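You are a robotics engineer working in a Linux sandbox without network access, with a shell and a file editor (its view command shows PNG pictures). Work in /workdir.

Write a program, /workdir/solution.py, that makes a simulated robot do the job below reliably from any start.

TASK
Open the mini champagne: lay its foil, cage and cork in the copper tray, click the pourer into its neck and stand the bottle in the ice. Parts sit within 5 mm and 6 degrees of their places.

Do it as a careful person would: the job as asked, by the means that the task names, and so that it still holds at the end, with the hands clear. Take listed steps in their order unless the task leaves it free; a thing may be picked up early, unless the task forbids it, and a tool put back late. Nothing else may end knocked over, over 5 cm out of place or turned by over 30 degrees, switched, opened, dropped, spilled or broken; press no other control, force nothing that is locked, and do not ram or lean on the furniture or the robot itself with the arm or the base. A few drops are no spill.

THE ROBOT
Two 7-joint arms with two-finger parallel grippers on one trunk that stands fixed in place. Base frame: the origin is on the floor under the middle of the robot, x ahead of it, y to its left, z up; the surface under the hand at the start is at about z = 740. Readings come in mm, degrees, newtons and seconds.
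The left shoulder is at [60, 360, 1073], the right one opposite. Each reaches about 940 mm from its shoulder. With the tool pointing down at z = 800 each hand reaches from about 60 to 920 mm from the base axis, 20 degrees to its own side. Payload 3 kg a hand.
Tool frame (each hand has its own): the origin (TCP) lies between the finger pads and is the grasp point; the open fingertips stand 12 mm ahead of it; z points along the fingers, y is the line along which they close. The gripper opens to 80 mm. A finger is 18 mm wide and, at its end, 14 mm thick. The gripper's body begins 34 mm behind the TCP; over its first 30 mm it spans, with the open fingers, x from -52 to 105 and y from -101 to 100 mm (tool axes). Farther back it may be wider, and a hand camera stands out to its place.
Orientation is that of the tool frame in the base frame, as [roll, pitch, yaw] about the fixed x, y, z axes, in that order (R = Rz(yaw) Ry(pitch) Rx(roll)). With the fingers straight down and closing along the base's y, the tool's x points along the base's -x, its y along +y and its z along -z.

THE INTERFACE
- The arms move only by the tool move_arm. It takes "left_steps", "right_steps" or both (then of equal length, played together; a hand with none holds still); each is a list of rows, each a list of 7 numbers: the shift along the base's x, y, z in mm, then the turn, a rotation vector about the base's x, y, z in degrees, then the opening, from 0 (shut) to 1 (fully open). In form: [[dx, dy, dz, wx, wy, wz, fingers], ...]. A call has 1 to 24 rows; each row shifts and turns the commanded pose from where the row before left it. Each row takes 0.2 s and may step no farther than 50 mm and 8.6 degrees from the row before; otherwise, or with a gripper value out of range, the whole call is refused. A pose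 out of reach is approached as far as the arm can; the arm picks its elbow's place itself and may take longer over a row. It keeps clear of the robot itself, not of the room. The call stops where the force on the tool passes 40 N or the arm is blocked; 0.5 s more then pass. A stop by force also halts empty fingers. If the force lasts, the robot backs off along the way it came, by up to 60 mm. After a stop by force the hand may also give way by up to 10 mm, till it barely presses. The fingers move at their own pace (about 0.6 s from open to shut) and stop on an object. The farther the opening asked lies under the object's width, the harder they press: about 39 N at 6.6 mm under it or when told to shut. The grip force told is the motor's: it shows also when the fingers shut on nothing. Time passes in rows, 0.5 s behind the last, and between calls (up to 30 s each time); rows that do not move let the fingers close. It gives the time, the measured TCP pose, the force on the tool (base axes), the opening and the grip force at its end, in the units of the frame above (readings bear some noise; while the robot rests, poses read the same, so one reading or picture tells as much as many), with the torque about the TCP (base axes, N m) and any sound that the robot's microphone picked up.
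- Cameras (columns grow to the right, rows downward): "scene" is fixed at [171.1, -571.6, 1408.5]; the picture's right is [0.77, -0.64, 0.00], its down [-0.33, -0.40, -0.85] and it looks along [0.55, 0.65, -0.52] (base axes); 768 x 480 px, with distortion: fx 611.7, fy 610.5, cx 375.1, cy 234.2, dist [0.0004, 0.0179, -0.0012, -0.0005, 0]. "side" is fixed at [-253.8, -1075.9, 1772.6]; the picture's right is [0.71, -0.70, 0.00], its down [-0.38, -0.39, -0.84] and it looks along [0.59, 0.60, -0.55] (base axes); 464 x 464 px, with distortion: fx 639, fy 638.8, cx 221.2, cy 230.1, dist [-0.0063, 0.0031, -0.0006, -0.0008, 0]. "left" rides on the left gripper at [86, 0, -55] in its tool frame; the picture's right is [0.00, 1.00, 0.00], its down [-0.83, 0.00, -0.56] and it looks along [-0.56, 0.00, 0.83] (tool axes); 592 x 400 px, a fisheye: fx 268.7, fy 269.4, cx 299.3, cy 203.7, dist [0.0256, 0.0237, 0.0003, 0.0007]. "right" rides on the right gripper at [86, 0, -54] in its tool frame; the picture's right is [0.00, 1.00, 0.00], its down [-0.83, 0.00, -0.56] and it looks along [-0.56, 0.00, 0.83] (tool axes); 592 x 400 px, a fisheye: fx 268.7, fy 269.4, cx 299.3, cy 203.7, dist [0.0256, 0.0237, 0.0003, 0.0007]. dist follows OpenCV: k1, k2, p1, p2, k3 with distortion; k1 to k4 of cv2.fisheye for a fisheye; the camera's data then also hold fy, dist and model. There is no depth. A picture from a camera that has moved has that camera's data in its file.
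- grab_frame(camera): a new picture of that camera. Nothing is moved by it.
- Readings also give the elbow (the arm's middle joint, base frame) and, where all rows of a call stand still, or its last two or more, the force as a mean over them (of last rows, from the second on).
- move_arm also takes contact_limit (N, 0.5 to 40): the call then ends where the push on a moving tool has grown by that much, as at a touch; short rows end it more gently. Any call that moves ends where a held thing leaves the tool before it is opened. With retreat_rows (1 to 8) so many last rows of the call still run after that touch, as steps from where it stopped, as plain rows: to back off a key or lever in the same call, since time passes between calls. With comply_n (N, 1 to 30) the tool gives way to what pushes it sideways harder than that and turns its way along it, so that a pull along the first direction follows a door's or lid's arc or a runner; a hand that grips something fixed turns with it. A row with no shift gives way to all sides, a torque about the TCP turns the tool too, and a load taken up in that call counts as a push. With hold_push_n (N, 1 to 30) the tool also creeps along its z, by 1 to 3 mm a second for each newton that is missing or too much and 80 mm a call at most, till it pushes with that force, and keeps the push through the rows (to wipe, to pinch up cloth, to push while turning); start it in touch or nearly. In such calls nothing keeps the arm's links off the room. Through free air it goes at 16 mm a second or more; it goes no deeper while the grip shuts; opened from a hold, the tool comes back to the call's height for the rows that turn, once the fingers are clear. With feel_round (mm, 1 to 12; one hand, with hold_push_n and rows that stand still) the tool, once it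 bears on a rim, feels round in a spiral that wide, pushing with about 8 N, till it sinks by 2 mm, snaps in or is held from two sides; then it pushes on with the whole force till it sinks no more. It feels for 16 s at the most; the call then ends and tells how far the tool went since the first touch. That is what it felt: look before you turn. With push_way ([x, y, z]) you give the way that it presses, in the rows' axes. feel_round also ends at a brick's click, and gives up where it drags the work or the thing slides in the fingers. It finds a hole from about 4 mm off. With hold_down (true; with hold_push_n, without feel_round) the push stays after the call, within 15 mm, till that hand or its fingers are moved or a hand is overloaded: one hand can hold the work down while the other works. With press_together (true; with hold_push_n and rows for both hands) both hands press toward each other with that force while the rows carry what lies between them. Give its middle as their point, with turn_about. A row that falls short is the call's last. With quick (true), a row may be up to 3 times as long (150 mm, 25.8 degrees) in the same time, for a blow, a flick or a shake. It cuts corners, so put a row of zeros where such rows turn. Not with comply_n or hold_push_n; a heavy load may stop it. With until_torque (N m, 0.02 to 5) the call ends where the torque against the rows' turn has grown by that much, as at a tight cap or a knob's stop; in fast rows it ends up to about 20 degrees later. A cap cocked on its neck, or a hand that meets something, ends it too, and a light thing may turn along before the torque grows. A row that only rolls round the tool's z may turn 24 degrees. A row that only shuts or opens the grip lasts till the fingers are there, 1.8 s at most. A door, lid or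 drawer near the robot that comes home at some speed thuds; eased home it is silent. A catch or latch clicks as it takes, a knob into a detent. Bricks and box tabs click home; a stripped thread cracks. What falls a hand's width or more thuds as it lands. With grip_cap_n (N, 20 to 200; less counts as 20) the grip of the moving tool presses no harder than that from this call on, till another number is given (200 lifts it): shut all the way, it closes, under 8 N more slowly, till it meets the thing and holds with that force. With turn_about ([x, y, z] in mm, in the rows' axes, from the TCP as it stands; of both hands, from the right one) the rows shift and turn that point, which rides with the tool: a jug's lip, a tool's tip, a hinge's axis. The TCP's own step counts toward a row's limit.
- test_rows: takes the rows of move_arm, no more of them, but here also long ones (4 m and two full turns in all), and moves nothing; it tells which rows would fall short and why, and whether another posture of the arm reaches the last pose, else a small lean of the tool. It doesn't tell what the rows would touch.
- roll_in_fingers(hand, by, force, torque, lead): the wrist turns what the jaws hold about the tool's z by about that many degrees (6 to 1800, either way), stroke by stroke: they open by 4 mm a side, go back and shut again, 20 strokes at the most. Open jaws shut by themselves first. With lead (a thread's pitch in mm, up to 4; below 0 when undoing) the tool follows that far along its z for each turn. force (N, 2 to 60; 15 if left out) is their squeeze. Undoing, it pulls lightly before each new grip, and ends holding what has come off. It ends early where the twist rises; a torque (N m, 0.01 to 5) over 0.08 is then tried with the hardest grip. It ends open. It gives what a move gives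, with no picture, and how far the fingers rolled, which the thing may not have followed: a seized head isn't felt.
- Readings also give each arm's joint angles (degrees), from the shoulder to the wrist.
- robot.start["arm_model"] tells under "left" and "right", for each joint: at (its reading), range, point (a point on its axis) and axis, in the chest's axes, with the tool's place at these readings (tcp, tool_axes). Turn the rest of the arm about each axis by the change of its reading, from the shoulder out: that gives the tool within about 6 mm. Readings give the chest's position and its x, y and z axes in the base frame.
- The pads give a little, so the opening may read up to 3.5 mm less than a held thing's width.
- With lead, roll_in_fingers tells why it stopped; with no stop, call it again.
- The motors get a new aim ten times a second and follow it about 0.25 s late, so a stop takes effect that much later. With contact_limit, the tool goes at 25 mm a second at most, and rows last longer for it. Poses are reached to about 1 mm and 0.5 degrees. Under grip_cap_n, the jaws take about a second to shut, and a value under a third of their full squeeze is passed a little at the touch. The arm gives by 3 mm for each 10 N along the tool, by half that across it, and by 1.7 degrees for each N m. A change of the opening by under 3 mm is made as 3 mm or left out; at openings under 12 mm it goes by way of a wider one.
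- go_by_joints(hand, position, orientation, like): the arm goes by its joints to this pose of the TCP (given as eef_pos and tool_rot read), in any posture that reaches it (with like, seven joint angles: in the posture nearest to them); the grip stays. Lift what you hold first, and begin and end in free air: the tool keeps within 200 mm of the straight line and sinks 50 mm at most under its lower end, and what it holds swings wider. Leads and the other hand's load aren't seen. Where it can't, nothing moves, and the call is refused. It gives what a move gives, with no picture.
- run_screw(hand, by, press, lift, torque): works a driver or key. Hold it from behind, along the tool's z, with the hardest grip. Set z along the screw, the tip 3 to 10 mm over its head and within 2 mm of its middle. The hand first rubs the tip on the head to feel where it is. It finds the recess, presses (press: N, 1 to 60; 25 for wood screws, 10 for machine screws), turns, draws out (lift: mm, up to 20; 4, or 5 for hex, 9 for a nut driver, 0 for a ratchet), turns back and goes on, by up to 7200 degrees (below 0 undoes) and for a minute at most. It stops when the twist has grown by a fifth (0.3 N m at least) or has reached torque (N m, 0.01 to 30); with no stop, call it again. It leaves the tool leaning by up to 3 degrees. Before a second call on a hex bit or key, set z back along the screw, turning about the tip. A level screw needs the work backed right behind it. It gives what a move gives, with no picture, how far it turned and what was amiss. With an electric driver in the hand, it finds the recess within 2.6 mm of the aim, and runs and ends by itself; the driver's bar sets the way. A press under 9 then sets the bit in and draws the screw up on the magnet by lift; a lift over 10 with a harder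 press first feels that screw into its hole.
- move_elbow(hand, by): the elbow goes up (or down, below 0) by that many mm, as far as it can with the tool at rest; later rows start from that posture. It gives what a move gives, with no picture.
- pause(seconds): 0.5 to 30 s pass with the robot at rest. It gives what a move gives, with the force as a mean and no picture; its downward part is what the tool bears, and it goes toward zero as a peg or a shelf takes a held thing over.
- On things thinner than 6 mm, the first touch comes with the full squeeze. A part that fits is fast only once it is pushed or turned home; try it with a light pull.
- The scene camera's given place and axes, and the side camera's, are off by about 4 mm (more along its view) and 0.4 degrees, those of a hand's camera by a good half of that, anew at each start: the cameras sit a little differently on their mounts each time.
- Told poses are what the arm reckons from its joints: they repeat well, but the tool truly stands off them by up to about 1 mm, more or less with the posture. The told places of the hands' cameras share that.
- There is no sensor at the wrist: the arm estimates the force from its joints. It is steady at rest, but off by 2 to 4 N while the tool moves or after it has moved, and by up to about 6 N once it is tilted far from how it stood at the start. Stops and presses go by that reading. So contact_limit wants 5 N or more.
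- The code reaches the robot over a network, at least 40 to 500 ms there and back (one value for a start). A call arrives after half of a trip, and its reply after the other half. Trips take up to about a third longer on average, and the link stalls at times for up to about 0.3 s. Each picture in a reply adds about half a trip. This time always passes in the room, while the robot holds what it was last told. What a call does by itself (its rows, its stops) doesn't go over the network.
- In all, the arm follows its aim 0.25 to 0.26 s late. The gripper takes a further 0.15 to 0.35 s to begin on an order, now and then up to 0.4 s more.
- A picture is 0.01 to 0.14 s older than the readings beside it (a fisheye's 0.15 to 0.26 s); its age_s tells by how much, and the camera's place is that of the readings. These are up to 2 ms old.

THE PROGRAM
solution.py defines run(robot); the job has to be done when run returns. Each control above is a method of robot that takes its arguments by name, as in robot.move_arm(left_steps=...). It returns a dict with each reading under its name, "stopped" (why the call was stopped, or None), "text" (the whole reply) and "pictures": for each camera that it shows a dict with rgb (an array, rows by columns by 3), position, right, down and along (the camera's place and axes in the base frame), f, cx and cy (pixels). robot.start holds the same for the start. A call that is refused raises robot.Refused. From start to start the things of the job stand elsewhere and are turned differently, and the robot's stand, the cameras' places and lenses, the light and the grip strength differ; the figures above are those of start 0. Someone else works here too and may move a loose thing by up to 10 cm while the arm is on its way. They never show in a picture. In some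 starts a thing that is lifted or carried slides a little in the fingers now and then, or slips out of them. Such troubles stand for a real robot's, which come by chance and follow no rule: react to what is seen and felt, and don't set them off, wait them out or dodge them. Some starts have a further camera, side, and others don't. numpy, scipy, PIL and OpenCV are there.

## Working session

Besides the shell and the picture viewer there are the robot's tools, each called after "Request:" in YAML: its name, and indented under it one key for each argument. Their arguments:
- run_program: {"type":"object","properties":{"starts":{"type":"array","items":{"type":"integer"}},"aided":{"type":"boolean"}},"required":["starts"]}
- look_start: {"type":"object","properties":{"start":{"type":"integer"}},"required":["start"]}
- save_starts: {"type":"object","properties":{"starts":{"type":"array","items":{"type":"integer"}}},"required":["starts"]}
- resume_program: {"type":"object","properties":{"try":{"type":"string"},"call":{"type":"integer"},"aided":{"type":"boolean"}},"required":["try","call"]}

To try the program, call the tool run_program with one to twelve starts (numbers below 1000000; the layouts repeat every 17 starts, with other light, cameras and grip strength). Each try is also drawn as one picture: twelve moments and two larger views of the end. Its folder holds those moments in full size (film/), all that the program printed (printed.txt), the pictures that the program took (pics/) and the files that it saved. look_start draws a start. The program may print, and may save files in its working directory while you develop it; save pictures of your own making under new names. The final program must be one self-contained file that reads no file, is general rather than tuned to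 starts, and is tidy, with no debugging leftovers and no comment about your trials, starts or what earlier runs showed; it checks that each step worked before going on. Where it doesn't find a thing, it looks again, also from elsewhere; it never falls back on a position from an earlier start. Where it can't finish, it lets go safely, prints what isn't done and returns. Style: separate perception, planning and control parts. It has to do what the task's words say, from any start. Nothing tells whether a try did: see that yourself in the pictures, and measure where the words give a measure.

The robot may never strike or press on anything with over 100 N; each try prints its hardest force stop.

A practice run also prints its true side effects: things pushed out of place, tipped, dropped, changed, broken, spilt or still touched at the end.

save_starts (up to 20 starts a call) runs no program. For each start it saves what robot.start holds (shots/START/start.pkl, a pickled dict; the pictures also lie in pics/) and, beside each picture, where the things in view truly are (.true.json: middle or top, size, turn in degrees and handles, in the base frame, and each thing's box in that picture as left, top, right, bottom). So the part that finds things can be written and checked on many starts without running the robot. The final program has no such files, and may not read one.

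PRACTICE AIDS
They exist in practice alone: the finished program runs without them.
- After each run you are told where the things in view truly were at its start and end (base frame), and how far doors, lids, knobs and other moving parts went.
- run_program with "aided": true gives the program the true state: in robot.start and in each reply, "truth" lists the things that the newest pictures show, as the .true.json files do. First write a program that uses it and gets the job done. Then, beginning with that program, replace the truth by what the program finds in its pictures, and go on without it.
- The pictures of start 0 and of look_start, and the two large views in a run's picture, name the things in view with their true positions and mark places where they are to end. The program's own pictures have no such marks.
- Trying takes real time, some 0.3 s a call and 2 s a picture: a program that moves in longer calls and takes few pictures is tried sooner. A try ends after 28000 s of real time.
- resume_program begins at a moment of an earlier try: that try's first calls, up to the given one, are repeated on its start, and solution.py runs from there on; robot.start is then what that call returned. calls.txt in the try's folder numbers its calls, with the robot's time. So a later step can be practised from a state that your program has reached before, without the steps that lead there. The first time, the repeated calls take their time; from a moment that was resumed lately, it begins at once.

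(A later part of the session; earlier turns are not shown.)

```bash
cd /workdir && sed -n 1,420p src/d_plan*
```

```text
# ======================================================================================
# Planning
# ======================================================================================

LEAST_GAP = 2.5         # between the hand and anything that it is not to touch
ROOMY_GAP = 14.0        # more room than this gains nothing
SWING_GAP = 30.0        # while the arm swings by its joints
BERTHS = 113.0, 78.0    # the robot keeps a wrist and a flange this far from the balls that cover the other arm
FAR = 35.0              # distances are not worked out beyond this
ROW_SHIFT, ROW_TURN = 35.0, 7.0
TRAY_SHIFT, TRAY_TURN = 42.0, 23.0      # by which the tray may be slid; it then still counts as in its place
SPINS = Pose(axes=about(UP, HEADINGS))

# No camera watches the room beside the robot, so the arms stay out of it. There is least room on
# the left, where the elbow is therefore carried inside its shoulder.
SIDES = [box((160, 375, 1360), (1500, 1500, 2500)), box((140, 425, 900), (400, 1500, 1360)),
         box((-900, 525, 0), (1500, 1500, 2500)), box((-900, -1500, 0), (1500, -780, 2500))]
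ELBOW_SWING = {'left': 0.4, 'right': 0.0}     # sine of its angle off the vertical


class NoWay(Exception):
    """No motion was found that is in reach and clear of everything."""


class Arm:
    """Kinematics of one arm, for stacks of joint angles."""

    def __init__(self, start, side):
        model = start['arm_model'][side]
        chest = Pose(start['chest position'], np.array(start['chest axes']).T)
        self.side = side
        self.zero = np.array(model['at'])
        self.low, self.high = np.array(model['range']).T
        self.points = chest.place(np.array(model['point']))
        self.axes = unit(np.array(model['axis']) @ chest.axes.T)
        self.tool = chest @ Pose(model['tcp'], Rotation.from_matrix(np.array(model['tool_axes']).T).as_matrix())
        self.shoulder = self.points[0]
        self.column = drum(122, TABLE, self.shoulder[2] + 70).moved(Pose(self.shoulder * (1, 1, 0)))
        self.inward = -np.sign(self.shoulder[1])
        self.cross = np.cross(np.eye(3), self.axes[:, None])
        self.swing = ELBOW_SWING[side]
        self.shunned = []   # postures at which the arm was stopped, or to which it would not go

    def forward(self, joints):
        """The tool's pose, and a point and the axis of each joint."""
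        angle = np.radians(joints - self.zero)[..., None, None]
        spins = np.eye(3) + np.sin(angle) * self.cross + (1 - np.cos(angle)) * (self.cross @ self.cross)
        shifts = self.points - (spins @ self.points[..., None])[..., 0]
        rot, at = np.eye(3), np.zeros(3)
        points, axes = [], []
        for i in range(7):
            at, rot = at + (rot @ shifts[..., i, :, None])[..., 0], rot @ spins[..., i, :, :]
            points.append(at + rot @ self.points[i])
            axes.append(rot @ self.axes[i])
        return Pose(at, rot) @ self.tool, np.stack(points, -2), np.stack(axes, -2)

    def approach(self, joints, goal, rounds, swing=None):
        """Joint angles that put the tool at `goal`, and by how far they miss it."""
        for _ in range(rounds):
            tool, points, axes = self.forward(joints)
            miss = np.concatenate([goal.at - tool.at, 3.5 * turn_of(goal.axes @ np.swapaxes(tool.axes, -1, -2))], -1)
            slopes = np.concatenate([np.cross(axes, tool.at[..., None, :] - points), 200 * axes], -1)
            inverse = slopes @ np.linalg.inv(np.swapaxes(slopes, -1, -2) @ slopes + 30 * np.eye(6))
            step = (inverse @ miss[..., None])[..., 0]
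            if swing is not None:
                elbow, wrist = points[..., 3, :] - self.shoulder, unit(points[..., 5, :] - self.shoulder)
                inward = self.inward * unit(np.cross(UP, wrist))
                pull = np.sum(np.cross(axes, elbow[..., None, :]) * inward[..., None, :], -1) * (np.arange(7) < 3)
                pull = pull - (inverse @ (np.swapaxes(slopes, -1, -2) @ pull[..., None]))[..., 0]
                lack = swing * np.linalg.norm(np.cross(elbow, wrist), axis=-1) - np.sum(elbow * inward, -1)
                step = step + pull * (lack / (np.sum(pull * pull, -1) + 5000))[..., None]
            step = np.degrees(step)
            joints = joints + step * 20 / np.maximum(np.abs(step).max(-1, keepdims=True), 20)
            joints = np.clip(joints, self.low, self.high)
        return joints, np.linalg.norm(miss, axis=-1)

    def near(self, joints, goal):
        """The posture for a goal that is nearest to the given one, with the elbow in its usual place."""
        return self.approach(self.approach(joints, goal, 22, self.swing)[0], goal, 4)[0]

    def solve(self, goals):
        """A natural posture for each goal, and its strain (infinite if out of reach)."""
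        joints = np.tile([70 * self.swing, 35, -70 * self.swing, 100, 0, 60, 0], (len(goals), 1))
        now = self.forward(joints[0])[0]
        swing = wrap(bearing(goals.at - 200 * goals.z - self.shoulder) - bearing(now.at - self.shoulder))
        joints[:, 0] += swing * self.axes[0, 2]
        now, _, axes = self.forward(joints)
        middle = (self.low[6] + self.high[6]) / 2
        roll = np.sum(turn_of(goals.axes @ np.swapaxes(now.axes, -1, -2)) * axes[:, 6], -1)
        joints[:, 6] = middle + 0.8 * wrap(roll - middle)
        joints, miss = self.approach(self.near(joints, goals), goals, 1)
        return joints, np.where(miss < 1, self.strain(joints), np.inf)

    def track(self, joints, path):
        """The postures that rows along `path` lead to, and the worst strain among them."""
        postures, worst = [], 0.0
        for goal in path:
            reached, miss = self.approach(joints, goal, 4)
            worst = max(worst, self.strain(reached))
            if miss > 1.5 or np.abs(reached - joints).max() > 25 or worst == np.inf:
                return None, np.inf
            postures.append(joints := reached)
        return np.array(postures), worst

    def strain(self, joints):
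        """Zero for an easy posture; grows near the joints' ends, at full stretch and near shunned postures."""
        low, high = self.low.copy(), self.high.copy()
        low[3], high[5] = 28.0, 150.0
        room = np.minimum(joints - low, high - joints)
        doubt = sum(2 * ramp(np.abs(joints - posture).max(-1), 30, 5) for posture in self.shunned)
        return np.where(room.min(-1) < 7, np.inf, np.sum(np.maximum(1 - room / 28, 0) ** 2, -1) + doubt)

    def links(self, joints):
        """Balls that cover the arm from the elbow to the wrist: centres and radii."""
        tool, points, axes = self.forward(joints)
        elbow, wrist, along = points[..., 3, :], points[..., 5, :], axes[..., 4, :]
        back = along * np.sign(np.sum(along * (elbow - wrist), -1, keepdims=True))
        aside = self.inward * axes[..., 5, :]   # the forearm is cranked; the arms are mirror images
        balls = [(elbow + 58 * axes[..., 3, :], 60), (elbow - 58 * axes[..., 3, :], 60),
                 (points[..., 2, :] * 0.8 + self.shoulder * 0.2, 65),
                 (wrist + 300 * back, 65), (wrist + 215 * back, 62),
                 (wrist + 150 * back + 70 * aside, 45), (wrist + 80 * back + 80 * aside, 45),
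                 (wrist + 70 * aside, 60), (tool.at - 250 * tool.z, 48), (wrist, 58), (tool.at - 215 * tool.z, 52)]
        return np.stack([centre for centre, _ in balls], -2), np.array([radius for _, radius in balls], float)

    def solids(self, joints, width):
        foot = [ball(self.shoulder - drop * UP, self.column.corner) for drop in (0, 80, 160, 240)]
        return hand_solids(self.forward(joints)[0], width) + [ball(*pair) for pair in zip(*self.links(joints))] + foot


def clearance(solids, tools, skin, floor=TABLE - 1.5):
    """The least distance from the solids and the table to points that ride with each of the tool poses."""
    points = tools.place(skin)
    low, high = points.min(1), points.max(1)
    least = np.minimum(low[:, 2] - floor, FAR)
    for solid in solids:
        bottom, top = solid.bounds()
        near = (np.maximum(low - top, bottom - high).max(1) < least) & (least > 0)
        if near.any():
            least[near] = np.minimum(least[near], solid.distance(points[near]).min(1))
    return least


BODY_SKIN = np.concatenate([solid.skin(9 if solid.bounds()[1][2] > -60 else 15) for solid in HAND_BODY])
BODY_SKIN = BODY_SKIN[np.min([solid.distance(BODY_SKIN) for solid in HAND_BODY], axis=0) > -0.5]
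FINGER_ROOM = 5.0       # fingers need less room than the rest: they work next to things


@cache
def finger_skin(width):
    return np.concatenate([solid.skin(9) for solid in fingers(width)])


def hand_gap(solids, tools, width):
    """How much room the hand has at each of these poses."""
    if len(tools) > 200:
        return np.concatenate([hand_gap(solids, tools[i:i + 200], width) for i in range(0, len(tools), 200)])
    finger_gap = clearance(solids, tools, finger_skin(width))
    return np.minimum(clearance(solids, tools, BODY_SKIN), finger_gap + FINGER_ROOM * (finger_gap >= LEAST_GAP))


def crowding(gap):
    return np.where(gap < LEAST_GAP, np.inf, 2 * np.maximum(1 - gap / ROOMY_GAP, 0) ** 2)


def sweep(a, b, long_way=False, shift=ROW_SHIFT, angle=ROW_TURN):
    """Poses from a to b that turn about the vertical and tilt about the closing line."""
    spin = wrap(bearing(b.axes[:, 1]) - bearing(a.axes[:, 1]))
    spin -= 360 * np.sign(spin) * long_way
    rest = turn_of((about(UP, spin) @ a.axes).T @ b.axes)
    rows = max(np.linalg.norm(b.at - a.at) / shift, (abs(spin) + np.linalg.norm(rest)) / angle)
    if rows < 1e-4:
        return []
    share = np.linspace(0, 1, int(np.ceil(rows)) + 1)[1:]
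    axes = about(UP, share * spin) @ a.axes @ turn(np.outer(share, rest))
    return list(Pose(a.at + np.outer(share, b.at - a.at), axes))


def at_least(pose, height):
    return pose.shifted(UP * max(height - pose.at[2], 0))


def backed(tool, by):
    return tool.shifted(-by * tool.z)


def most_slide(shape):
    """How far a load may slide down in the fingers. It then touches down early."""
    return 20.0 if shape in SMALL else 32.0


def hover(shape):
    """How high a load is carried at the least."""
    return most_slide(shape) + 5


@dataclass(frozen=True)
class Grip:
    """How a thing is taken and carried."""
    spots: tuple        # height on its axis and offset of the TCP towards the hand, the best first
    opening: float
    squeezes: tuple     # the next is used when the fingers have slid off
    lift: float         # how far it is raised before it is carried off
    standoff: float = 50.0
    tilts: tuple = tuple(np.arange(-180, 180, 7.5))
    spin_costs: tuple = (0.0,) * len(HEADINGS)      # for each of SPINS about the thing's axis
    blind_tilts: tuple = (0, 0)     # between these, the camera cannot tell how the thing is turned
    light: bool = False     # the thing is squeezed only to loosen it, and is then carried in a light grip
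    slide_off: float = 0.0  # how far the open fingers rise before they back off, lest a clinging pad drag the thing

    def width(self, shape, height):
        """How far apart the fingers are when they hold the thing at this height."""
        return 2 * shape.radius_at(height + np.linspace(-7, 7, 8)).max()

    @cache
    def holds(self, shape):
        """The poses that the thing may have in the tool's frame, and the cost of each."""
        poses, costs = [], []
        for rank, (height, offset) in enumerate(self.spots):
            for tilt in self.tilts:
                grasp = Pose((-offset * np.sign(tilt), 0, height), hand_frame(0, tilt))[None]
                pads = grasp.place(finger_skin(self.width(shape, height)))[0]
                fits = np.min(level_distance(pads, 0) - np.interp(pads[:, 2], shape.heights, shape.radii, 0, 0)) > -1
                gap = clearance(shape.solids, grasp, BODY_SKIN, -np.inf)[0]
                if fits and gap > LEAST_GAP and (20 < abs(tilt) < 160 or not offset):
                    poses.append(grasp.inverse())
                    blind = self.blind_tilts[0] < tilt < self.blind_tilts[1]
                    costs.append(0.1 * rank + crowding(2 * gap) / 4 + blind)
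        return join(poses), np.array(costs)


class EndGrip(Grip):
    """A grip on the two ends of a thing that lies too close to another to be taken by its sides."""

    def width(self, shape, height):
        return shape.length

    def holds(self, shape):
        axes = about(EX, self.tilts) @ hand_frame(0, 90)
        grasps = join([Pose((-offset, 0, height), axes) for height, offset in self.spots])
        return grasps.inverse(), 0.1 * np.repeat(np.arange(len(self.spots)), len(self.tilts))


def fits_between(width, reading):
    """Whether fingers with this reading may be holding something of this width."""
    return -4.5 < reading - width < 2.5


GENTLE, FIRM = (20, 26, 32, 200), (200,)
# A wire of the cage would dig into a pad and stick to it.
OFF_THE_WIRES = tuple(np.interp(np.abs(HEADINGS % 90 - 45), (5, 15, 25, 35), (8, 3, 0.2, 0)))
# A finger over the cage's loop would hook the foil on it.
OFF_THE_LOOP = tuple(np.interp(np.abs(HEADINGS % 180 - 90), (30, 50, 70), (0, 0.7, 3)))
GRIPS = {FOIL: Grip(((33, 0), (28, 0)), 54, GENTLE, 64, spin_costs=OFF_THE_LOOP, light=True),
         CAGE: Grip(((29, 0), (29, 4)), 47, FIRM, 56, spin_costs=OFF_THE_WIRES, blind_tilts=(-85, -26)),
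         CORK: Grip(((32, 0), (32, 4), (28, 0), (2, 0), (2, 9), (-3, 0)), 42, FIRM, 42),
         POURER: Grip(((38, 0), (28, 3)), 43, FIRM, 46),
         BOTTLE: Grip(((166, 0),), 54, FIRM, hover(BOTTLE), standoff=70)}
END_GRIPS = {thing: EndGrip(((thing.length / 2, 9), (thing.length / 2, 12)), thing.length + 12, GENTLE, 45,
                            tilts=(-90, 90), light=thing is FOIL) for thing in SMALL}
BODY_GRIP = Grip(((83, 1),), FULL_OPENING, FIRM, hover(BOTTLE), standoff=75, tilts=(-90,), slide_off=35)
WALL_GRIP = Grip(((80, 46),), 52, FIRM, 0, standoff=110, tilts=(-30, -15, 0, 15, 30))     # on the bucket's wall


@dataclass
class Load:
    """A thing in the hand."""
    shape: Round
    held: Pose      # in the tool's frame
    grip: Grip
    base: Round = None      # what it was taken off

    @property
    def height(self):
        """Where on its axis it is held."""
        return self.held.inverse().at[2]

    def gap(self, solids, tools):
        heights = np.linspace(0, self.shape.length, 3 + int(self.shape.length // 12))
        rings = np.concatenate([RING[::5] * self.shape.radius_at(h) + UP * h for h in heights])
        sunk = join([tools, tools.shifted((10 - most_slide(self.shape)) * UP)])
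        return clearance(solids, sunk, self.held.place(rings), floor=TABLE - ROOMY_GAP)

    def solids(self, tool):
        return [solid.moved(tool @ self.held) for solid in self.shape.solids]

    def shifted(self, slide):
        return replace(self, held=self.held @ Pose(UP * slide))

    def slid(self, width):
        """The load as it must have slid along its axis for the fingers to be this far apart."""
        heights = self.height, *np.arange(self.shape.length)
        fitting = [height for height in heights if fits_between(self.grip.width(self.shape, height), width)]
        return self.shifted(min((self.height - height for height in fitting), key=abs, default=0))


@dataclass(eq=False)
class Goal:
    """The poses at which a thing may be put, in the frame of the thing `anchor` (or of the robot)."""
    places: Pose
    costs: np.ndarray   # for each place, and for each of SPINS by which the thing is turned off it
    rise: float         # from how far above it the thing is lowered
    anchor: object = None
    leans: tuple = ()   # ways in which it may be let go leaning: angles across and along the closing line


@dataclass
class Transfer:
    """How a thing is taken for the way to a goal."""
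    load: Load
    goal: Goal
    pick: Pose
    posture: np.ndarray     # of the arm as it waits and looks before the pick
    cost: float


def travel(first, last):
    """The cost of going from one posture to another; a wrist that has to flip over makes it dear."""
    return np.sum(((last - first) / (300, 300, 300, 300, 150, 300, 280)) ** 2, -1)


def leant(tools, shape, places, lean):
    """Tool poses that tip a standing thing over the edge of its lower end."""
    along = unit(tools.axes[..., 1] * (1, 1, 0))
    way = unit(lean[0] * np.cross(along, UP) + lean[1] * along)
    end = 0 if places.flat().z[0, 2] > 0 else -1
    pivot = places.at + places.z * shape.heights[end] + shape.radii[end] * way
    return Pose(pivot, turn(np.cross(UP, way) * np.hypot(*lean))) @ tools.shifted(-pivot)


class Planner:
    """Finds motions for one arm among the given solids."""

    def __init__(self, arm, solids, frames=None):
        self.arm, self.solids, self.frames = arm, solids + [arm.column], frames or {}

    def places(self, goal):
        return self.frames.get(goal.anchor, Pose()) @ goal.places

    def arm_gap(self, postures):
        centres, radii = self.arm.links(postures)
        gaps = [centres[..., 2] - TABLE] + [solid.distance(centres) for solid in self.solids]
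        berths = [(solid.distance(centres[..., -2:, :]) - BERTHS).min(-1) for solid in self.solids if solid.pad]
        return np.min([(np.min(gaps, axis=0) - radii).min(-1), *berths], axis=0)

    def outreach(self, postures):
        """How deep the arm reaches into the room at the robot's sides."""
        centres, radii = self.arm.links(postures)
        return np.max([radii - side.distance(centres) for side in SIDES], axis=(0, -1))

    def rate(self, tools, width):
        """The cost of each tool pose, and a posture for it."""
        cost, postures = np.full(len(tools), np.inf), np.zeros((len(tools), 7))
        free = np.linalg.norm(backed(tools, 207).at - self.arm.shoulder, axis=1) < 820
        if free.any():
            cost[free] = crowding(hand_gap(self.solids, tools[free], width))
        free = np.isfinite(cost)
        if free.any():
            postures[free], strain = self.arm.solve(tools[free])
            cost[free] += strain + crowding(self.arm_gap(postures[free]) / 2)
            cost[free] += crowding(LEAST_GAP - self.outreach(postures[free]) / 4)
        return cost, postures

    def follow(self, joints, path, width, load=None, spare=0.0):
        """The cost of a path from this posture, and the posture at its end."""
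        if not path:
            return 0.0, joints
        postures, cost = self.arm.track(joints, path)
        if postures is None:
            return np.inf, None
        tools = join(path)
        gap = min(hand_gap(self.solids, tools, width).min(), self.arm_gap(postures).min() / 2)
        if load:
            gap = min(gap, load.gap(self.solids, tools).min())
        if self.outreach(postures).max() > max(self.outreach(joints), 0):
            return np.inf, None
        return cost + crowding(gap - spare), postures[-1]

    def route(self, joints, start, goal, width, load=None):
        """The lowest good way through the air: its cost, its poses and the posture at its end."""
        best = np.inf, None, None
        spin = wrap(bearing(goal.axes[:, 1]) - bearing(start.axes[:, 1]))
        low, high = sorted((start.at[2], goal.at[2]))
        for long_way in (False, True)[:1 + (abs(spin) > 50)]:
            for height in (low, (low + high) / 2, high, high + 40, high + 100, high + 170):
                a, b = at_least(start, height), at_least(goal, height)
                path = sweep(start, a) + sweep(a, b, long_way) + sweep(b, goal)
                cost, posture = self.follow(joints, path, width, load, spare=1.5)
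                cost += (height - low) / 400 + long_way * 0.3
                if cost < best[0]:
                    best = cost, path, posture
                if best[0] < (height - low) / 400 + 0.5:
                    return best
        return best

    def swing_clear(self, joints, goal, width):
        """Whether the arm can go straight by its joints from one posture to the other."""
        if self.arm.strain(goal) >= 2:
            return False
        postures = np.linspace(joints, goal, 3 + int(np.abs(goal - joints).max() / 4))
        tools, outreach = self.arm.forward(postures)[0], self.outreach(postures)
        straight = np.linspace(tools.at[0], tools.at[-1], len(postures))
        return (np.linalg.norm(tools.at - straight, axis=1).max() < 170
                and tools.at[:, 2].min() > straight[:, 2].min() - 35
                and outreach.max() < max(outreach[0] + 1, 0)
                and self.arm_gap(postures).min() > SWING_GAP and hand_gap(self.solids, tools, width).min() > SWING_GAP)

    def swings(self, first, last, width, choices):
        """Postures by which the arm can swing from one posture to the other, or None; `choices` stops are tried."""
        if self.swing_clear(first, last, width):
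            return [last]
        chance = np.random.default_rng(0)
        stops = first + chance.uniform(-0.1, 1.1, (1500, 1)) * (last - first)
        stops += chance.normal(0, (30, 15, 8, 15, 20, 15, 15), (1500, 7))
        stops += chance.normal(0, 25, (1500, 1)) * (1, 0, -1, 0, 0, 0, 0)
        stops = stops[np.isfinite(self.arm.strain(stops)) & (self.outreach(stops) < max(self.outreach(first), 0))]
        stops = stops[np.argsort(np.linalg.norm(stops - first, axis=1) + np.linalg.norm(stops - last, axis=1))]
        early, late = [], []
        for stop in stops[:choices]:
            leaves, arrives = self.swing_clear(first, stop, width), self.swing_clear(stop, last, width)
```

```bash
cd /workdir && cat src/f_job*
```

```text
# ======================================================================================
# The job
# ======================================================================================

MOST_MOVES = 10     # for one thing, with all regrips and second tries
WELL_PLACED, STILL_PLACED, IN_THE_WELL = 3.2, 3.9, 12.0     # the well in the ice centres the bottle by itself
SURVEY_POINTS = np.array([(x, y, TABLE) for x, y in ((650, 0), (400, -50), (650, -300), (650, 220),
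                                                     (850, -100), (400, -330), (400, 200))])
ASLANT = unit(RING + 1.7 * UP)
SIDESTEPS = 130 * towards(np.arange(0.0, 360.0, 45.0))
PARKED = Pose((540, -390, 1080), hand_frame(35, 0))


def persevere(step, tries=3):
    """Runs a step, again after a setback."""
    for _ in range(tries - 1):
        try:
            return step()
        except Setback as setback:
            print(f'Trying again, since {setback}.')
    return step()


class Job:
    """The left hand holds the bottle; the right hand fetches and places everything."""

    def __init__(self, robot):
        self.rig, self.scene = Rig(robot), Scene()
        self.left, self.right = Hand(self.rig, 'left'), Hand(self.rig, 'right')
        self.slips = Counter()

    def steps(self):
        return [('find the bottle, the pourer and the tray', self.survey),
                ('bring the tray within reach', self.draw_tray_near),
                ('take hold of the bottle', self.hold_bottle),
                ('lay the foil in the tray', lambda: self.lay(FOIL)),
                ('lay the cage in the tray', lambda: self.lay(CAGE)),
                ('lay the cork in the tray', lambda: self.lay(CORK)),
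                ('click the pourer into the neck', self.fit_pourer),
                ('put right what has been moved in the tray', self.review_parts),
                ('stand the bottle in the ice', self.chill_bottle),
                ('see that the pourer still holds', self.secure_pourer),
                ('see that the parts are in place', self.check_tray),
                ('move the hands clear', self.park)]

    # Getting about

    def other(self, hand):
        return self.right if hand is self.left else self.left

    def planner(self, hand, *without):
        return Planner(hand.arm, self.scene.solids(*without) + self.other(hand).solids(), self.scene.frames())

    def spots(self, hand, thing):
        return staging_spots(self.scene, thing, hand.tool.at if hand.load else self.scene.pose(thing).at,
                             hand.arm.shoulder, self.planner(hand, thing).solids)

    def travel(self, hand, posture):
        try:
            for leg in self.planner(hand).journey(hand.joints, posture, hand.opening):
                if isinstance(leg, list):
                    hand.move(leg)
                else:
                    hand.swing(leg)
        except (NoWay, Setback) as trouble:
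            hand.arm.shunned.append(posture)
            with suppress(Setback):
                self.withdraw(hand)
            raise Setback(trouble) from trouble

    def park(self):
        self.travel(self.right, self.right.arm.solve(PARKED[None])[0][0])

    def withdraw(self, hand):
        hand.move(self.planner(hand).retreat(hand.joints, hand.opening))

    # Looking

    def look(self, hand):
        return hand.look().behind(self.other(hand).solids() + (hand.load.solids(hand.tool) if hand.load else []))

    def spot(self, thing, view):
        """Whether the view shows the thing at its known place or, if it is large enough to tell, anywhere else."""
        if thing in self.scene.poses and self.scene.confirm(thing, view):
            return True
        return thing not in SMALL and self.scene.find(thing, [view])

    def search(self, thing, focus=None, fronts=UP[None]):
        """Looks for a thing from place after place, first round where it was. Returns the view that shows it."""
        outlooks, views = [(point, 450, UP[None]) for point in SURVEY_POINTS], []
        if thing in self.scene.poses:
            focus = self.scene.poses[thing].at + 30 * UP if focus is None else focus
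            outlooks[:0] = [(focus, 230, ASLANT) if thing in SMALL else (focus, 300, fronts)] * 3
        for target, distance, fronts in outlooks:
            try:
                used = [view.eye for view in views]
                self.travel(self.right, self.planner(self.right).lookout(target, distance, used, fronts))
            except (NoWay, Setback):
                continue
            views.append(self.look(self.right))
            found = self.scene.find(thing, views[-4:]) if thing in SMALL else self.spot(thing, views[-1])
            if TRAY in self.scene.poses:
                self.scene.map_table(views[-1])
            if found:
                return views[-1]
        raise NoWay(f'the {thing.name} is nowhere to be seen')

    def locate(self, thing, view):
        if not self.spot(thing, view):
            self.search(thing)

    def hunt(self, thing):
        """Looks for a small thing that has fallen. It may lie any way up, which shows best from straight above."""
        self.search(thing)
        with suppress(NoWay, Setback):
            self.travel(self.right, self.planner(self.right).lookout(self.scene.pose(thing).at, 230, [], UP[None]))
        self.scene.find(thing, self.scene.sightings[thing] + [self.look(self.right)])

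    def is_placed(self, thing):
        """Whether a thing that was just seen is in its place. In doubt, it is looked at from other sides."""
        sure, limit = (IN_THE_WELL, IN_THE_WELL) if thing is BOTTLE else (WELL_PLACED, STILL_PLACED)
        if self.scene.misplacement(thing) < sure:
            return True
        self.search(thing)
        return self.scene.misplacement(thing) < limit

    def read_label(self):
        """Looks squarely at an edge of the bottle's label, which tells how the bottle and its cage are turned."""
        for _ in range(3):
            if not self.scene.label_is_clear():
                self.search(BOTTLE, fronts=towards(self.scene.pose(BOTTLE).yaw + np.array(LABEL_EDGES)))

    def survey(self):
        for hand in (self.left, self.right):
            hand.calibrate()
        views = [self.look(self.left), self.look(self.right)]
        self.park()
        views.append(self.look(self.right))
        for thing in (TRAY, LEAFLET, STAND, BOTTLE):
            if not self.scene.find(thing, views):
                self.search(thing)
        for view in views:
            self.scene.map_table(view)

    # Picking and placing

    def approach(self, hand, thing, plan):
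        """Brings the hand before a thing, and returns the transfer that `plan` makes for where it is seen then."""
        for _ in range(4):
            transfer, expected = plan(), self.scene.pose(thing)
            if transfer is None:
                raise NoWay(f'there is no way to take the {thing.name}')
            hand.open(transfer.load.grip.opening)
            self.travel(hand, transfer.posture)
            self.locate(self.scene.whole(thing), self.look(hand))
            pick = self.scene.pose(thing) @ transfer.load.held.inverse()
            waiting = backed(pick, transfer.load.grip.standoff)
            if self.scene.pose(thing).near(expected, 5, 8) and hand.tool.near(waiting, 25, 12):
                return replace(transfer, pick=pick)
        raise Setback(f'the {thing.name} is not where it was seen before')

    def pick_up(self, hand, thing, transfer):
        load, grip = replace(transfer.load, base=self.scene.bases.get(thing)), transfer.load.grip
        waiting = backed(transfer.pick, grip.standoff)
        hand.settle(waiting)
        if hand.feel_to(transfer.pick):
            hand.move_to(waiting, 12)
            raise Setback(f'the fingers met something on their way to the {thing.name}')
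        width = grip.width(load.shape, load.height)
        if load.base or not grip.light:
            hand.set_fingers(0, grip_cap_n=grip.squeezes[min(self.slips[thing], len(grip.squeezes) - 1)])
        else:
            hand.grip_lightly(width)
        gripped = hand.width
        there = hand.holding and fits_between(width, gripped)
        if there and not self.pull_off(hand, load, width):
            self.slips[thing] += 1
            hand.leave(grip)
            raise Setback(f'the {thing.name} did not come along with the fingers')
        hand.load = load
        self.scene.take(thing)
        if not there:
            hand.set_fingers(grip.opening)
            raise Setback(f'the {thing.name} is not between the fingers')
        if thing is BOTTLE and hand.width < gripped - 0.9 and self.slips[thing] < 3:
            self.slips[thing] += 1
            hand.set_down(transfer.pick)
            self.let_go(hand, thing)
            raise Setback('the bottle slid down in the fingers')
        if thing is FOIL and load.base and self.rig.pops > 1 and self.cage_is_gone(hand):
            hand.feel_to(transfer.pick.shifted(3 * UP), 3)
            hand.leave(grip)
            self.scene.seat(FOIL, BOTTLE)
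            raise Setback('the cage came along inside the foil')

    def cage_is_gone(self, hand):
        """Looks past the lifted foil at the top of the bottle."""
        start = hand.tool
        steps = -45 * towards(bearing(start.axes @ CAMERA.at) + np.array([0, -45, 45, -90, 90]))
        for path in islice(self.planner(hand).sidesteps(hand.joints, start, hand.load, steps), 1):
            hand.move(path)
        view = self.look(hand)
        hand.move_to(start)
        return cork_is_bare(self.scene.pose(CORK), view)

    def pull_off(self, hand, load, width):
        """Lifts a thing off its seat. One that would be crushed is let go once it is loose, and retaken lightly."""
        pick, gripped, pops = hand.tool, hand.width, self.rig.pops
        if load.base and load.grip.light:
            if not hand.loosen():
                return False
            if self.rig.pops > pops + 1 and hand.width < gripped - 0.7:
                hand.press_home((11, 15, 19))   # a cage that has come loose as well would jam in the dented foil
            hand.set_fingers(load.grip.opening)
            hand.move_to(pick, 5)
            hand.grip_lightly(width)
        return hand.lift(pick.shifted(load.grip.lift * UP))

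    def watch(self, hand, thing):
        """Looks at a thing past the load: from where the hand is, or else from a little aside."""
        start, view = hand.tool, self.look(hand)
        steps = sorted(SIDESTEPS, key=lambda step: -self.scene.share_shown(thing, view, step))
        missed = False
        for path in chain([[]], islice(self.planner(hand).sidesteps(hand.joints, start, hand.load, steps), 3)):
            if path:
                hand.move(path)
                view = self.look(hand)
                hand.move_to(start)
            if self.scene.in_sight(thing, view):
                if self.spot(thing, view):
                    return
                missed = True
        if missed:
            raise Setback(f'the {thing.name} is not to be seen')

    def check_load(self, hand):
        """Feels how the load sits in the fingers, and looks how far a pourer has slid or a cage has rolled."""
        if not hand.holding:
            raise Setback(f'the {hand.load.shape.name} has slipped out of the fingers')
        if hand.load.shape is POURER:
            hand.load = hand.load.shifted(held_pourer_slide(hand.tool @ hand.load.held, hand.look()))
        hand.load = load = hand.load.slid(hand.width)
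        if load.shape is CAGE:
            twist = held_cage_twist(hand.tool @ load.held, hand.look())
            hand.load = replace(load, held=load.held @ Pose(axes=about(UP, twist)))

    def carry(self, hand, goal):
        """Brings the load to above its goal, and returns the tool's pose for letting it go."""
        for _ in range(4):
            place, path = self.planner(hand).delivery(hand.joints, hand.tool, hand.load, goal)
            hand.move(path)
            if goal.anchor:
                self.watch(hand, goal.anchor)
            self.check_load(hand)
            release = self.scene.frames().get(goal.anchor, Pose()) @ place @ hand.load.held.inverse()
            if hand.tool.near(release.shifted(goal.rise * UP), 6, 3.5):
                hand.settle(release.shifted(goal.rise * UP))
                return release
        raise Setback(f'the {hand.load.shape.name} does not come to rest above its place')

    def carry_towards(self, hand, thing, aim, goal):
        """Carries the load to its aim, if any, or else to the table. Returns which, and the pose for letting it go."""
        with suppress(NoWay):
            if aim:
                return aim, self.carry(hand, aim)
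        load, spots = hand.load, self.spots(hand, thing)
        for stop in stopovers(self.planner(hand), load.shape, hand.tool @ load.held, load.grip, goal, spots):
            with suppress(NoWay):
                return stop, self.carry(hand, stop)
        stop = rest_goal(load.shape, spots)
        return stop, self.carry(hand, stop)

    def let_go(self, hand, thing):
        load = hand.load
        self.scene.put(thing, self.scene.settled(load.shape, hand.tool @ load.held))
        hand.leave(load.grip)

    def put_down(self, hand, thing, release):
        hand.set_down(release)
        if thing is CAGE:       # it may roll as it touches down or is let go
            hand.set_fingers(hand.load.grip.opening)
            pose = self.scene.settled(CAGE, hand.tool @ hand.load.held)
            twist = standing_cage_twist(pose, hand.look())
            hand.load = replace(hand.load, held=hand.tool.inverse() @ pose @ Pose(axes=about(UP, twist)))
        self.let_go(hand, thing)
        self.locate(thing, self.look(hand))

    def recover(self, hand, thing):
        """After a setback: lifts a load that is still held clear, or looks for one that is lost."""
        if hand.holding:
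            hand.feel_to(hand.tool.shifted(25 * UP))
        elif hand.load:
            base = hand.load.base
            self.let_go(hand, thing)
            try:
                if thing in SMALL:
                    self.hunt(thing)
                else:
                    self.locate(thing, self.look(hand))
            except NoWay:
                if not base:
                    raise
                self.scene.seat(thing, base)    # it may have fallen back; the next grip will tell

    def handle(self, hand, thing, goals, plan, finish):
        """Takes a thing to its goal, with regrips and second tries, until `finish` reports that it is in place."""
        hops = balks = 0
        aim = goal = goals(hops)
        for _ in range(MOST_MOVES):
            try:
                if not hand.load:
                    goal = goals(hops)
                    transfer = self.approach(hand, thing, lambda: plan(goal))
                    aim = transfer.goal
                    self.pick_up(hand, thing, transfer)
                aim, release = self.carry_towards(hand, thing, aim, goal)
                hops += 1
                if aim is not goal:
                    self.put_down(hand, thing, release)
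                elif finish(release):
                    return
            except Setback as setback:
                print(f'Trying again, since {setback}.')
                self.recover(hand, thing)
                balks = balks + 1 if hand.load else 0
                if balks > 1 and thing in SMALL:    # it is set down and taken in another way
                    aim = None
        raise NoWay(f'the {thing.name} does not get to its place')

    def fetch(self, thing, goals, finish):
        def plan(goal):
            if self.left.holding and BOTTLE in (self.scene.whole(thing), goal.anchor):
                self.steady_bottle()
            if thing in (FOIL, CAGE, BOTTLE) and self.scene.whole(thing) is BOTTLE:
                self.read_label()
            return plan_transfer(self.planner(self.right, thing), self.scene.shape(thing), self.scene.pose(thing),
                                 GRIPS[thing], goal, self.spots(self.right, thing))

        self.handle(self.right, thing, goals, plan, finish)

    def steady_bottle(self):
        """Feels whether the held bottle still stands: a pull on its top may have drawn it up through the fingers."""
        hand, start = self.left, self.left.tool
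        if hand.lower(start.shifted(-15 * UP)) < 11.5:
            hand.set_fingers(hand.width + 6)
            self.scene.put(BOTTLE, self.scene.pose(BOTTLE))
        hand.move_to(start, 5)
        if not hand.holding:
            hand.set_fingers(0)

    def slide_tray(self, transfer, place):
        """Slides the tray over the table by its bucket."""
        hand, held = self.right, transfer.load.held
        hand.settle(backed(transfer.pick, 40))
        if not hand.feel_to(transfer.pick):
            hand.set_fingers(0, grip_cap_n=WALL_GRIP.squeezes[0])
        if hand.holding:
            hand.follow(sweep(hand.tool, place @ held.inverse(), shift=4, angle=2))
            self.scene.put(TRAY, self.scene.settled(TRAY, hand.tool @ held))
        hand.leave(WALL_GRIP)
        self.locate(TRAY, self.look(hand))

    # The steps

    def draw_tray_near(self):
        hand, scene = self.right, self.scene
        place = tray_in_reach(scene, hand.arm)
        for _ in range(4):
            expected = scene.pose(TRAY)
            if place is None or expected.near(place, 4, 3):
                break
            transfer = self.approach(hand, TRAY, lambda: self.planner(hand, TRAY).tow(scene.pose(TRAY), place))
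            if scene.pose(TRAY).near(expected, 12, 6):
                self.slide_tray(transfer, place)
            else:
                place = tray_in_reach(scene, hand.arm)
        self.park()

    def hold_bottle(self):
        hand = self.left

        def plan(goal):
            shape, pose = self.scene.shape(BOTTLE), self.scene.pose(BOTTLE)
            return self.planner(hand, BOTTLE).transfer(shape, pose, BODY_GRIP, goal)

        def finish(release):
            if hand.set_down(release) > 3 or hand.load.height > BODY_GRIP.spots[0][0] + 5:      # it has slid down
                self.let_go(hand, BOTTLE)
                return False
            for opening in (hand.width + 6, 0):     # lets it settle flat on the table
                hand.set_fingers(opening)
            self.check_load(hand)
            self.scene.put(BOTTLE, self.scene.settled(BOTTLE, hand.tool @ hand.load.held))
            return True

        self.handle(hand, BOTTLE, lambda _: work_goal(self.scene, self.right.arm.shoulder), plan, finish)

    def lay(self, thing, keep_yaw=True):
        def finish(release):
            self.put_down(self.right, thing, release)
            return self.is_placed(thing)

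        try:
            self.fetch(thing, lambda hops: tray_goal(thing, keep_yaw and thing in (CAGE, BOTTLE) and hops < 4), finish)
        except NoWay:
            if thing is BOTTLE or thing not in self.scene.poses:    # a part that lies astray does not hold up the rest
                raise

    def fit_pourer(self):
        def finish(release):
            short = self.right.lower(release.shifted(2 * UP))
            if short > most_slide(POURER) or (short > 12 and not self.right.feel_round()):
                raise Setback('the pourer did not find the neck')
            if not self.right.press_home((14, 21, 26, 30)):
                raise Setback('the pourer did not click')
            self.let_go(self.right, POURER)
            self.scene.seat(POURER, BOTTLE)
            return True

        self.fetch(POURER, lambda _: NECK_GOAL, finish)

    def secure_pourer(self):
        if not self.rig.clicked:
            self.fit_pourer()

    def review_parts(self):
        """Puts right the parts that are not in their places, and returns those that still are not."""
        for tries_left in (2, 1, 0):
            view = self.search(TRAY, (self.scene.pose(TRAY) @ IN_TRAY[FOIL]).at)
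            for part in PARTS:
                self.locate(part, view)
            astray = [part for part in PARTS if not self.is_placed(part)]
            if not (astray and tries_left):
                return astray
            for part in astray:
                self.lay(part)

    def check_tray(self):
        if astray := self.review_parts():
            raise NoWay(f'these are not in their places: {", ".join(part.name for part in astray)}')

    def chill_bottle(self):
        if self.left.load:
            self.let_go(self.left, BOTTLE)
        for keep_yaw in (True, True, False):
            self.withdraw(self.left)    # farther each time, should it be in the way
            with suppress(NoWay):
                return self.lay(BOTTLE, keep_yaw)
        raise NoWay('there is no way to bring the bottle into the ice')

    def give_up(self):
        """Stands whatever is held on the table, and moves the hands clear."""
        for hand in (self.right, self.left):
            with suppress(NoWay, Setback):
                if hand.holding and hand is self.right:
                    hand.set_down(self.carry(hand, rest_goal(hand.load.shape, self.spots(hand, hand.load.shape))))
            with suppress(NoWay, Setback):
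                if hand.holding:
                    hand.feel_to(hand.tool.shifted(UP * (TABLE - hand.tool.at[2])), 2)
                    hand.leave(hand.load.grip)
                self.withdraw(hand)


def run(robot):
    job = Job(robot)
    steps = job.steps()
    for index, (_, step) in enumerate(steps):
        try:
            persevere(step)
        except Exception as trouble:    # whatever has gone wrong, the hands let go safely
            job.give_up()
            print(f'Stopped, since {trouble}. Not done: {"; ".join(name for name, _ in steps[index:])}.')
            return
    print('The job is done.')
```

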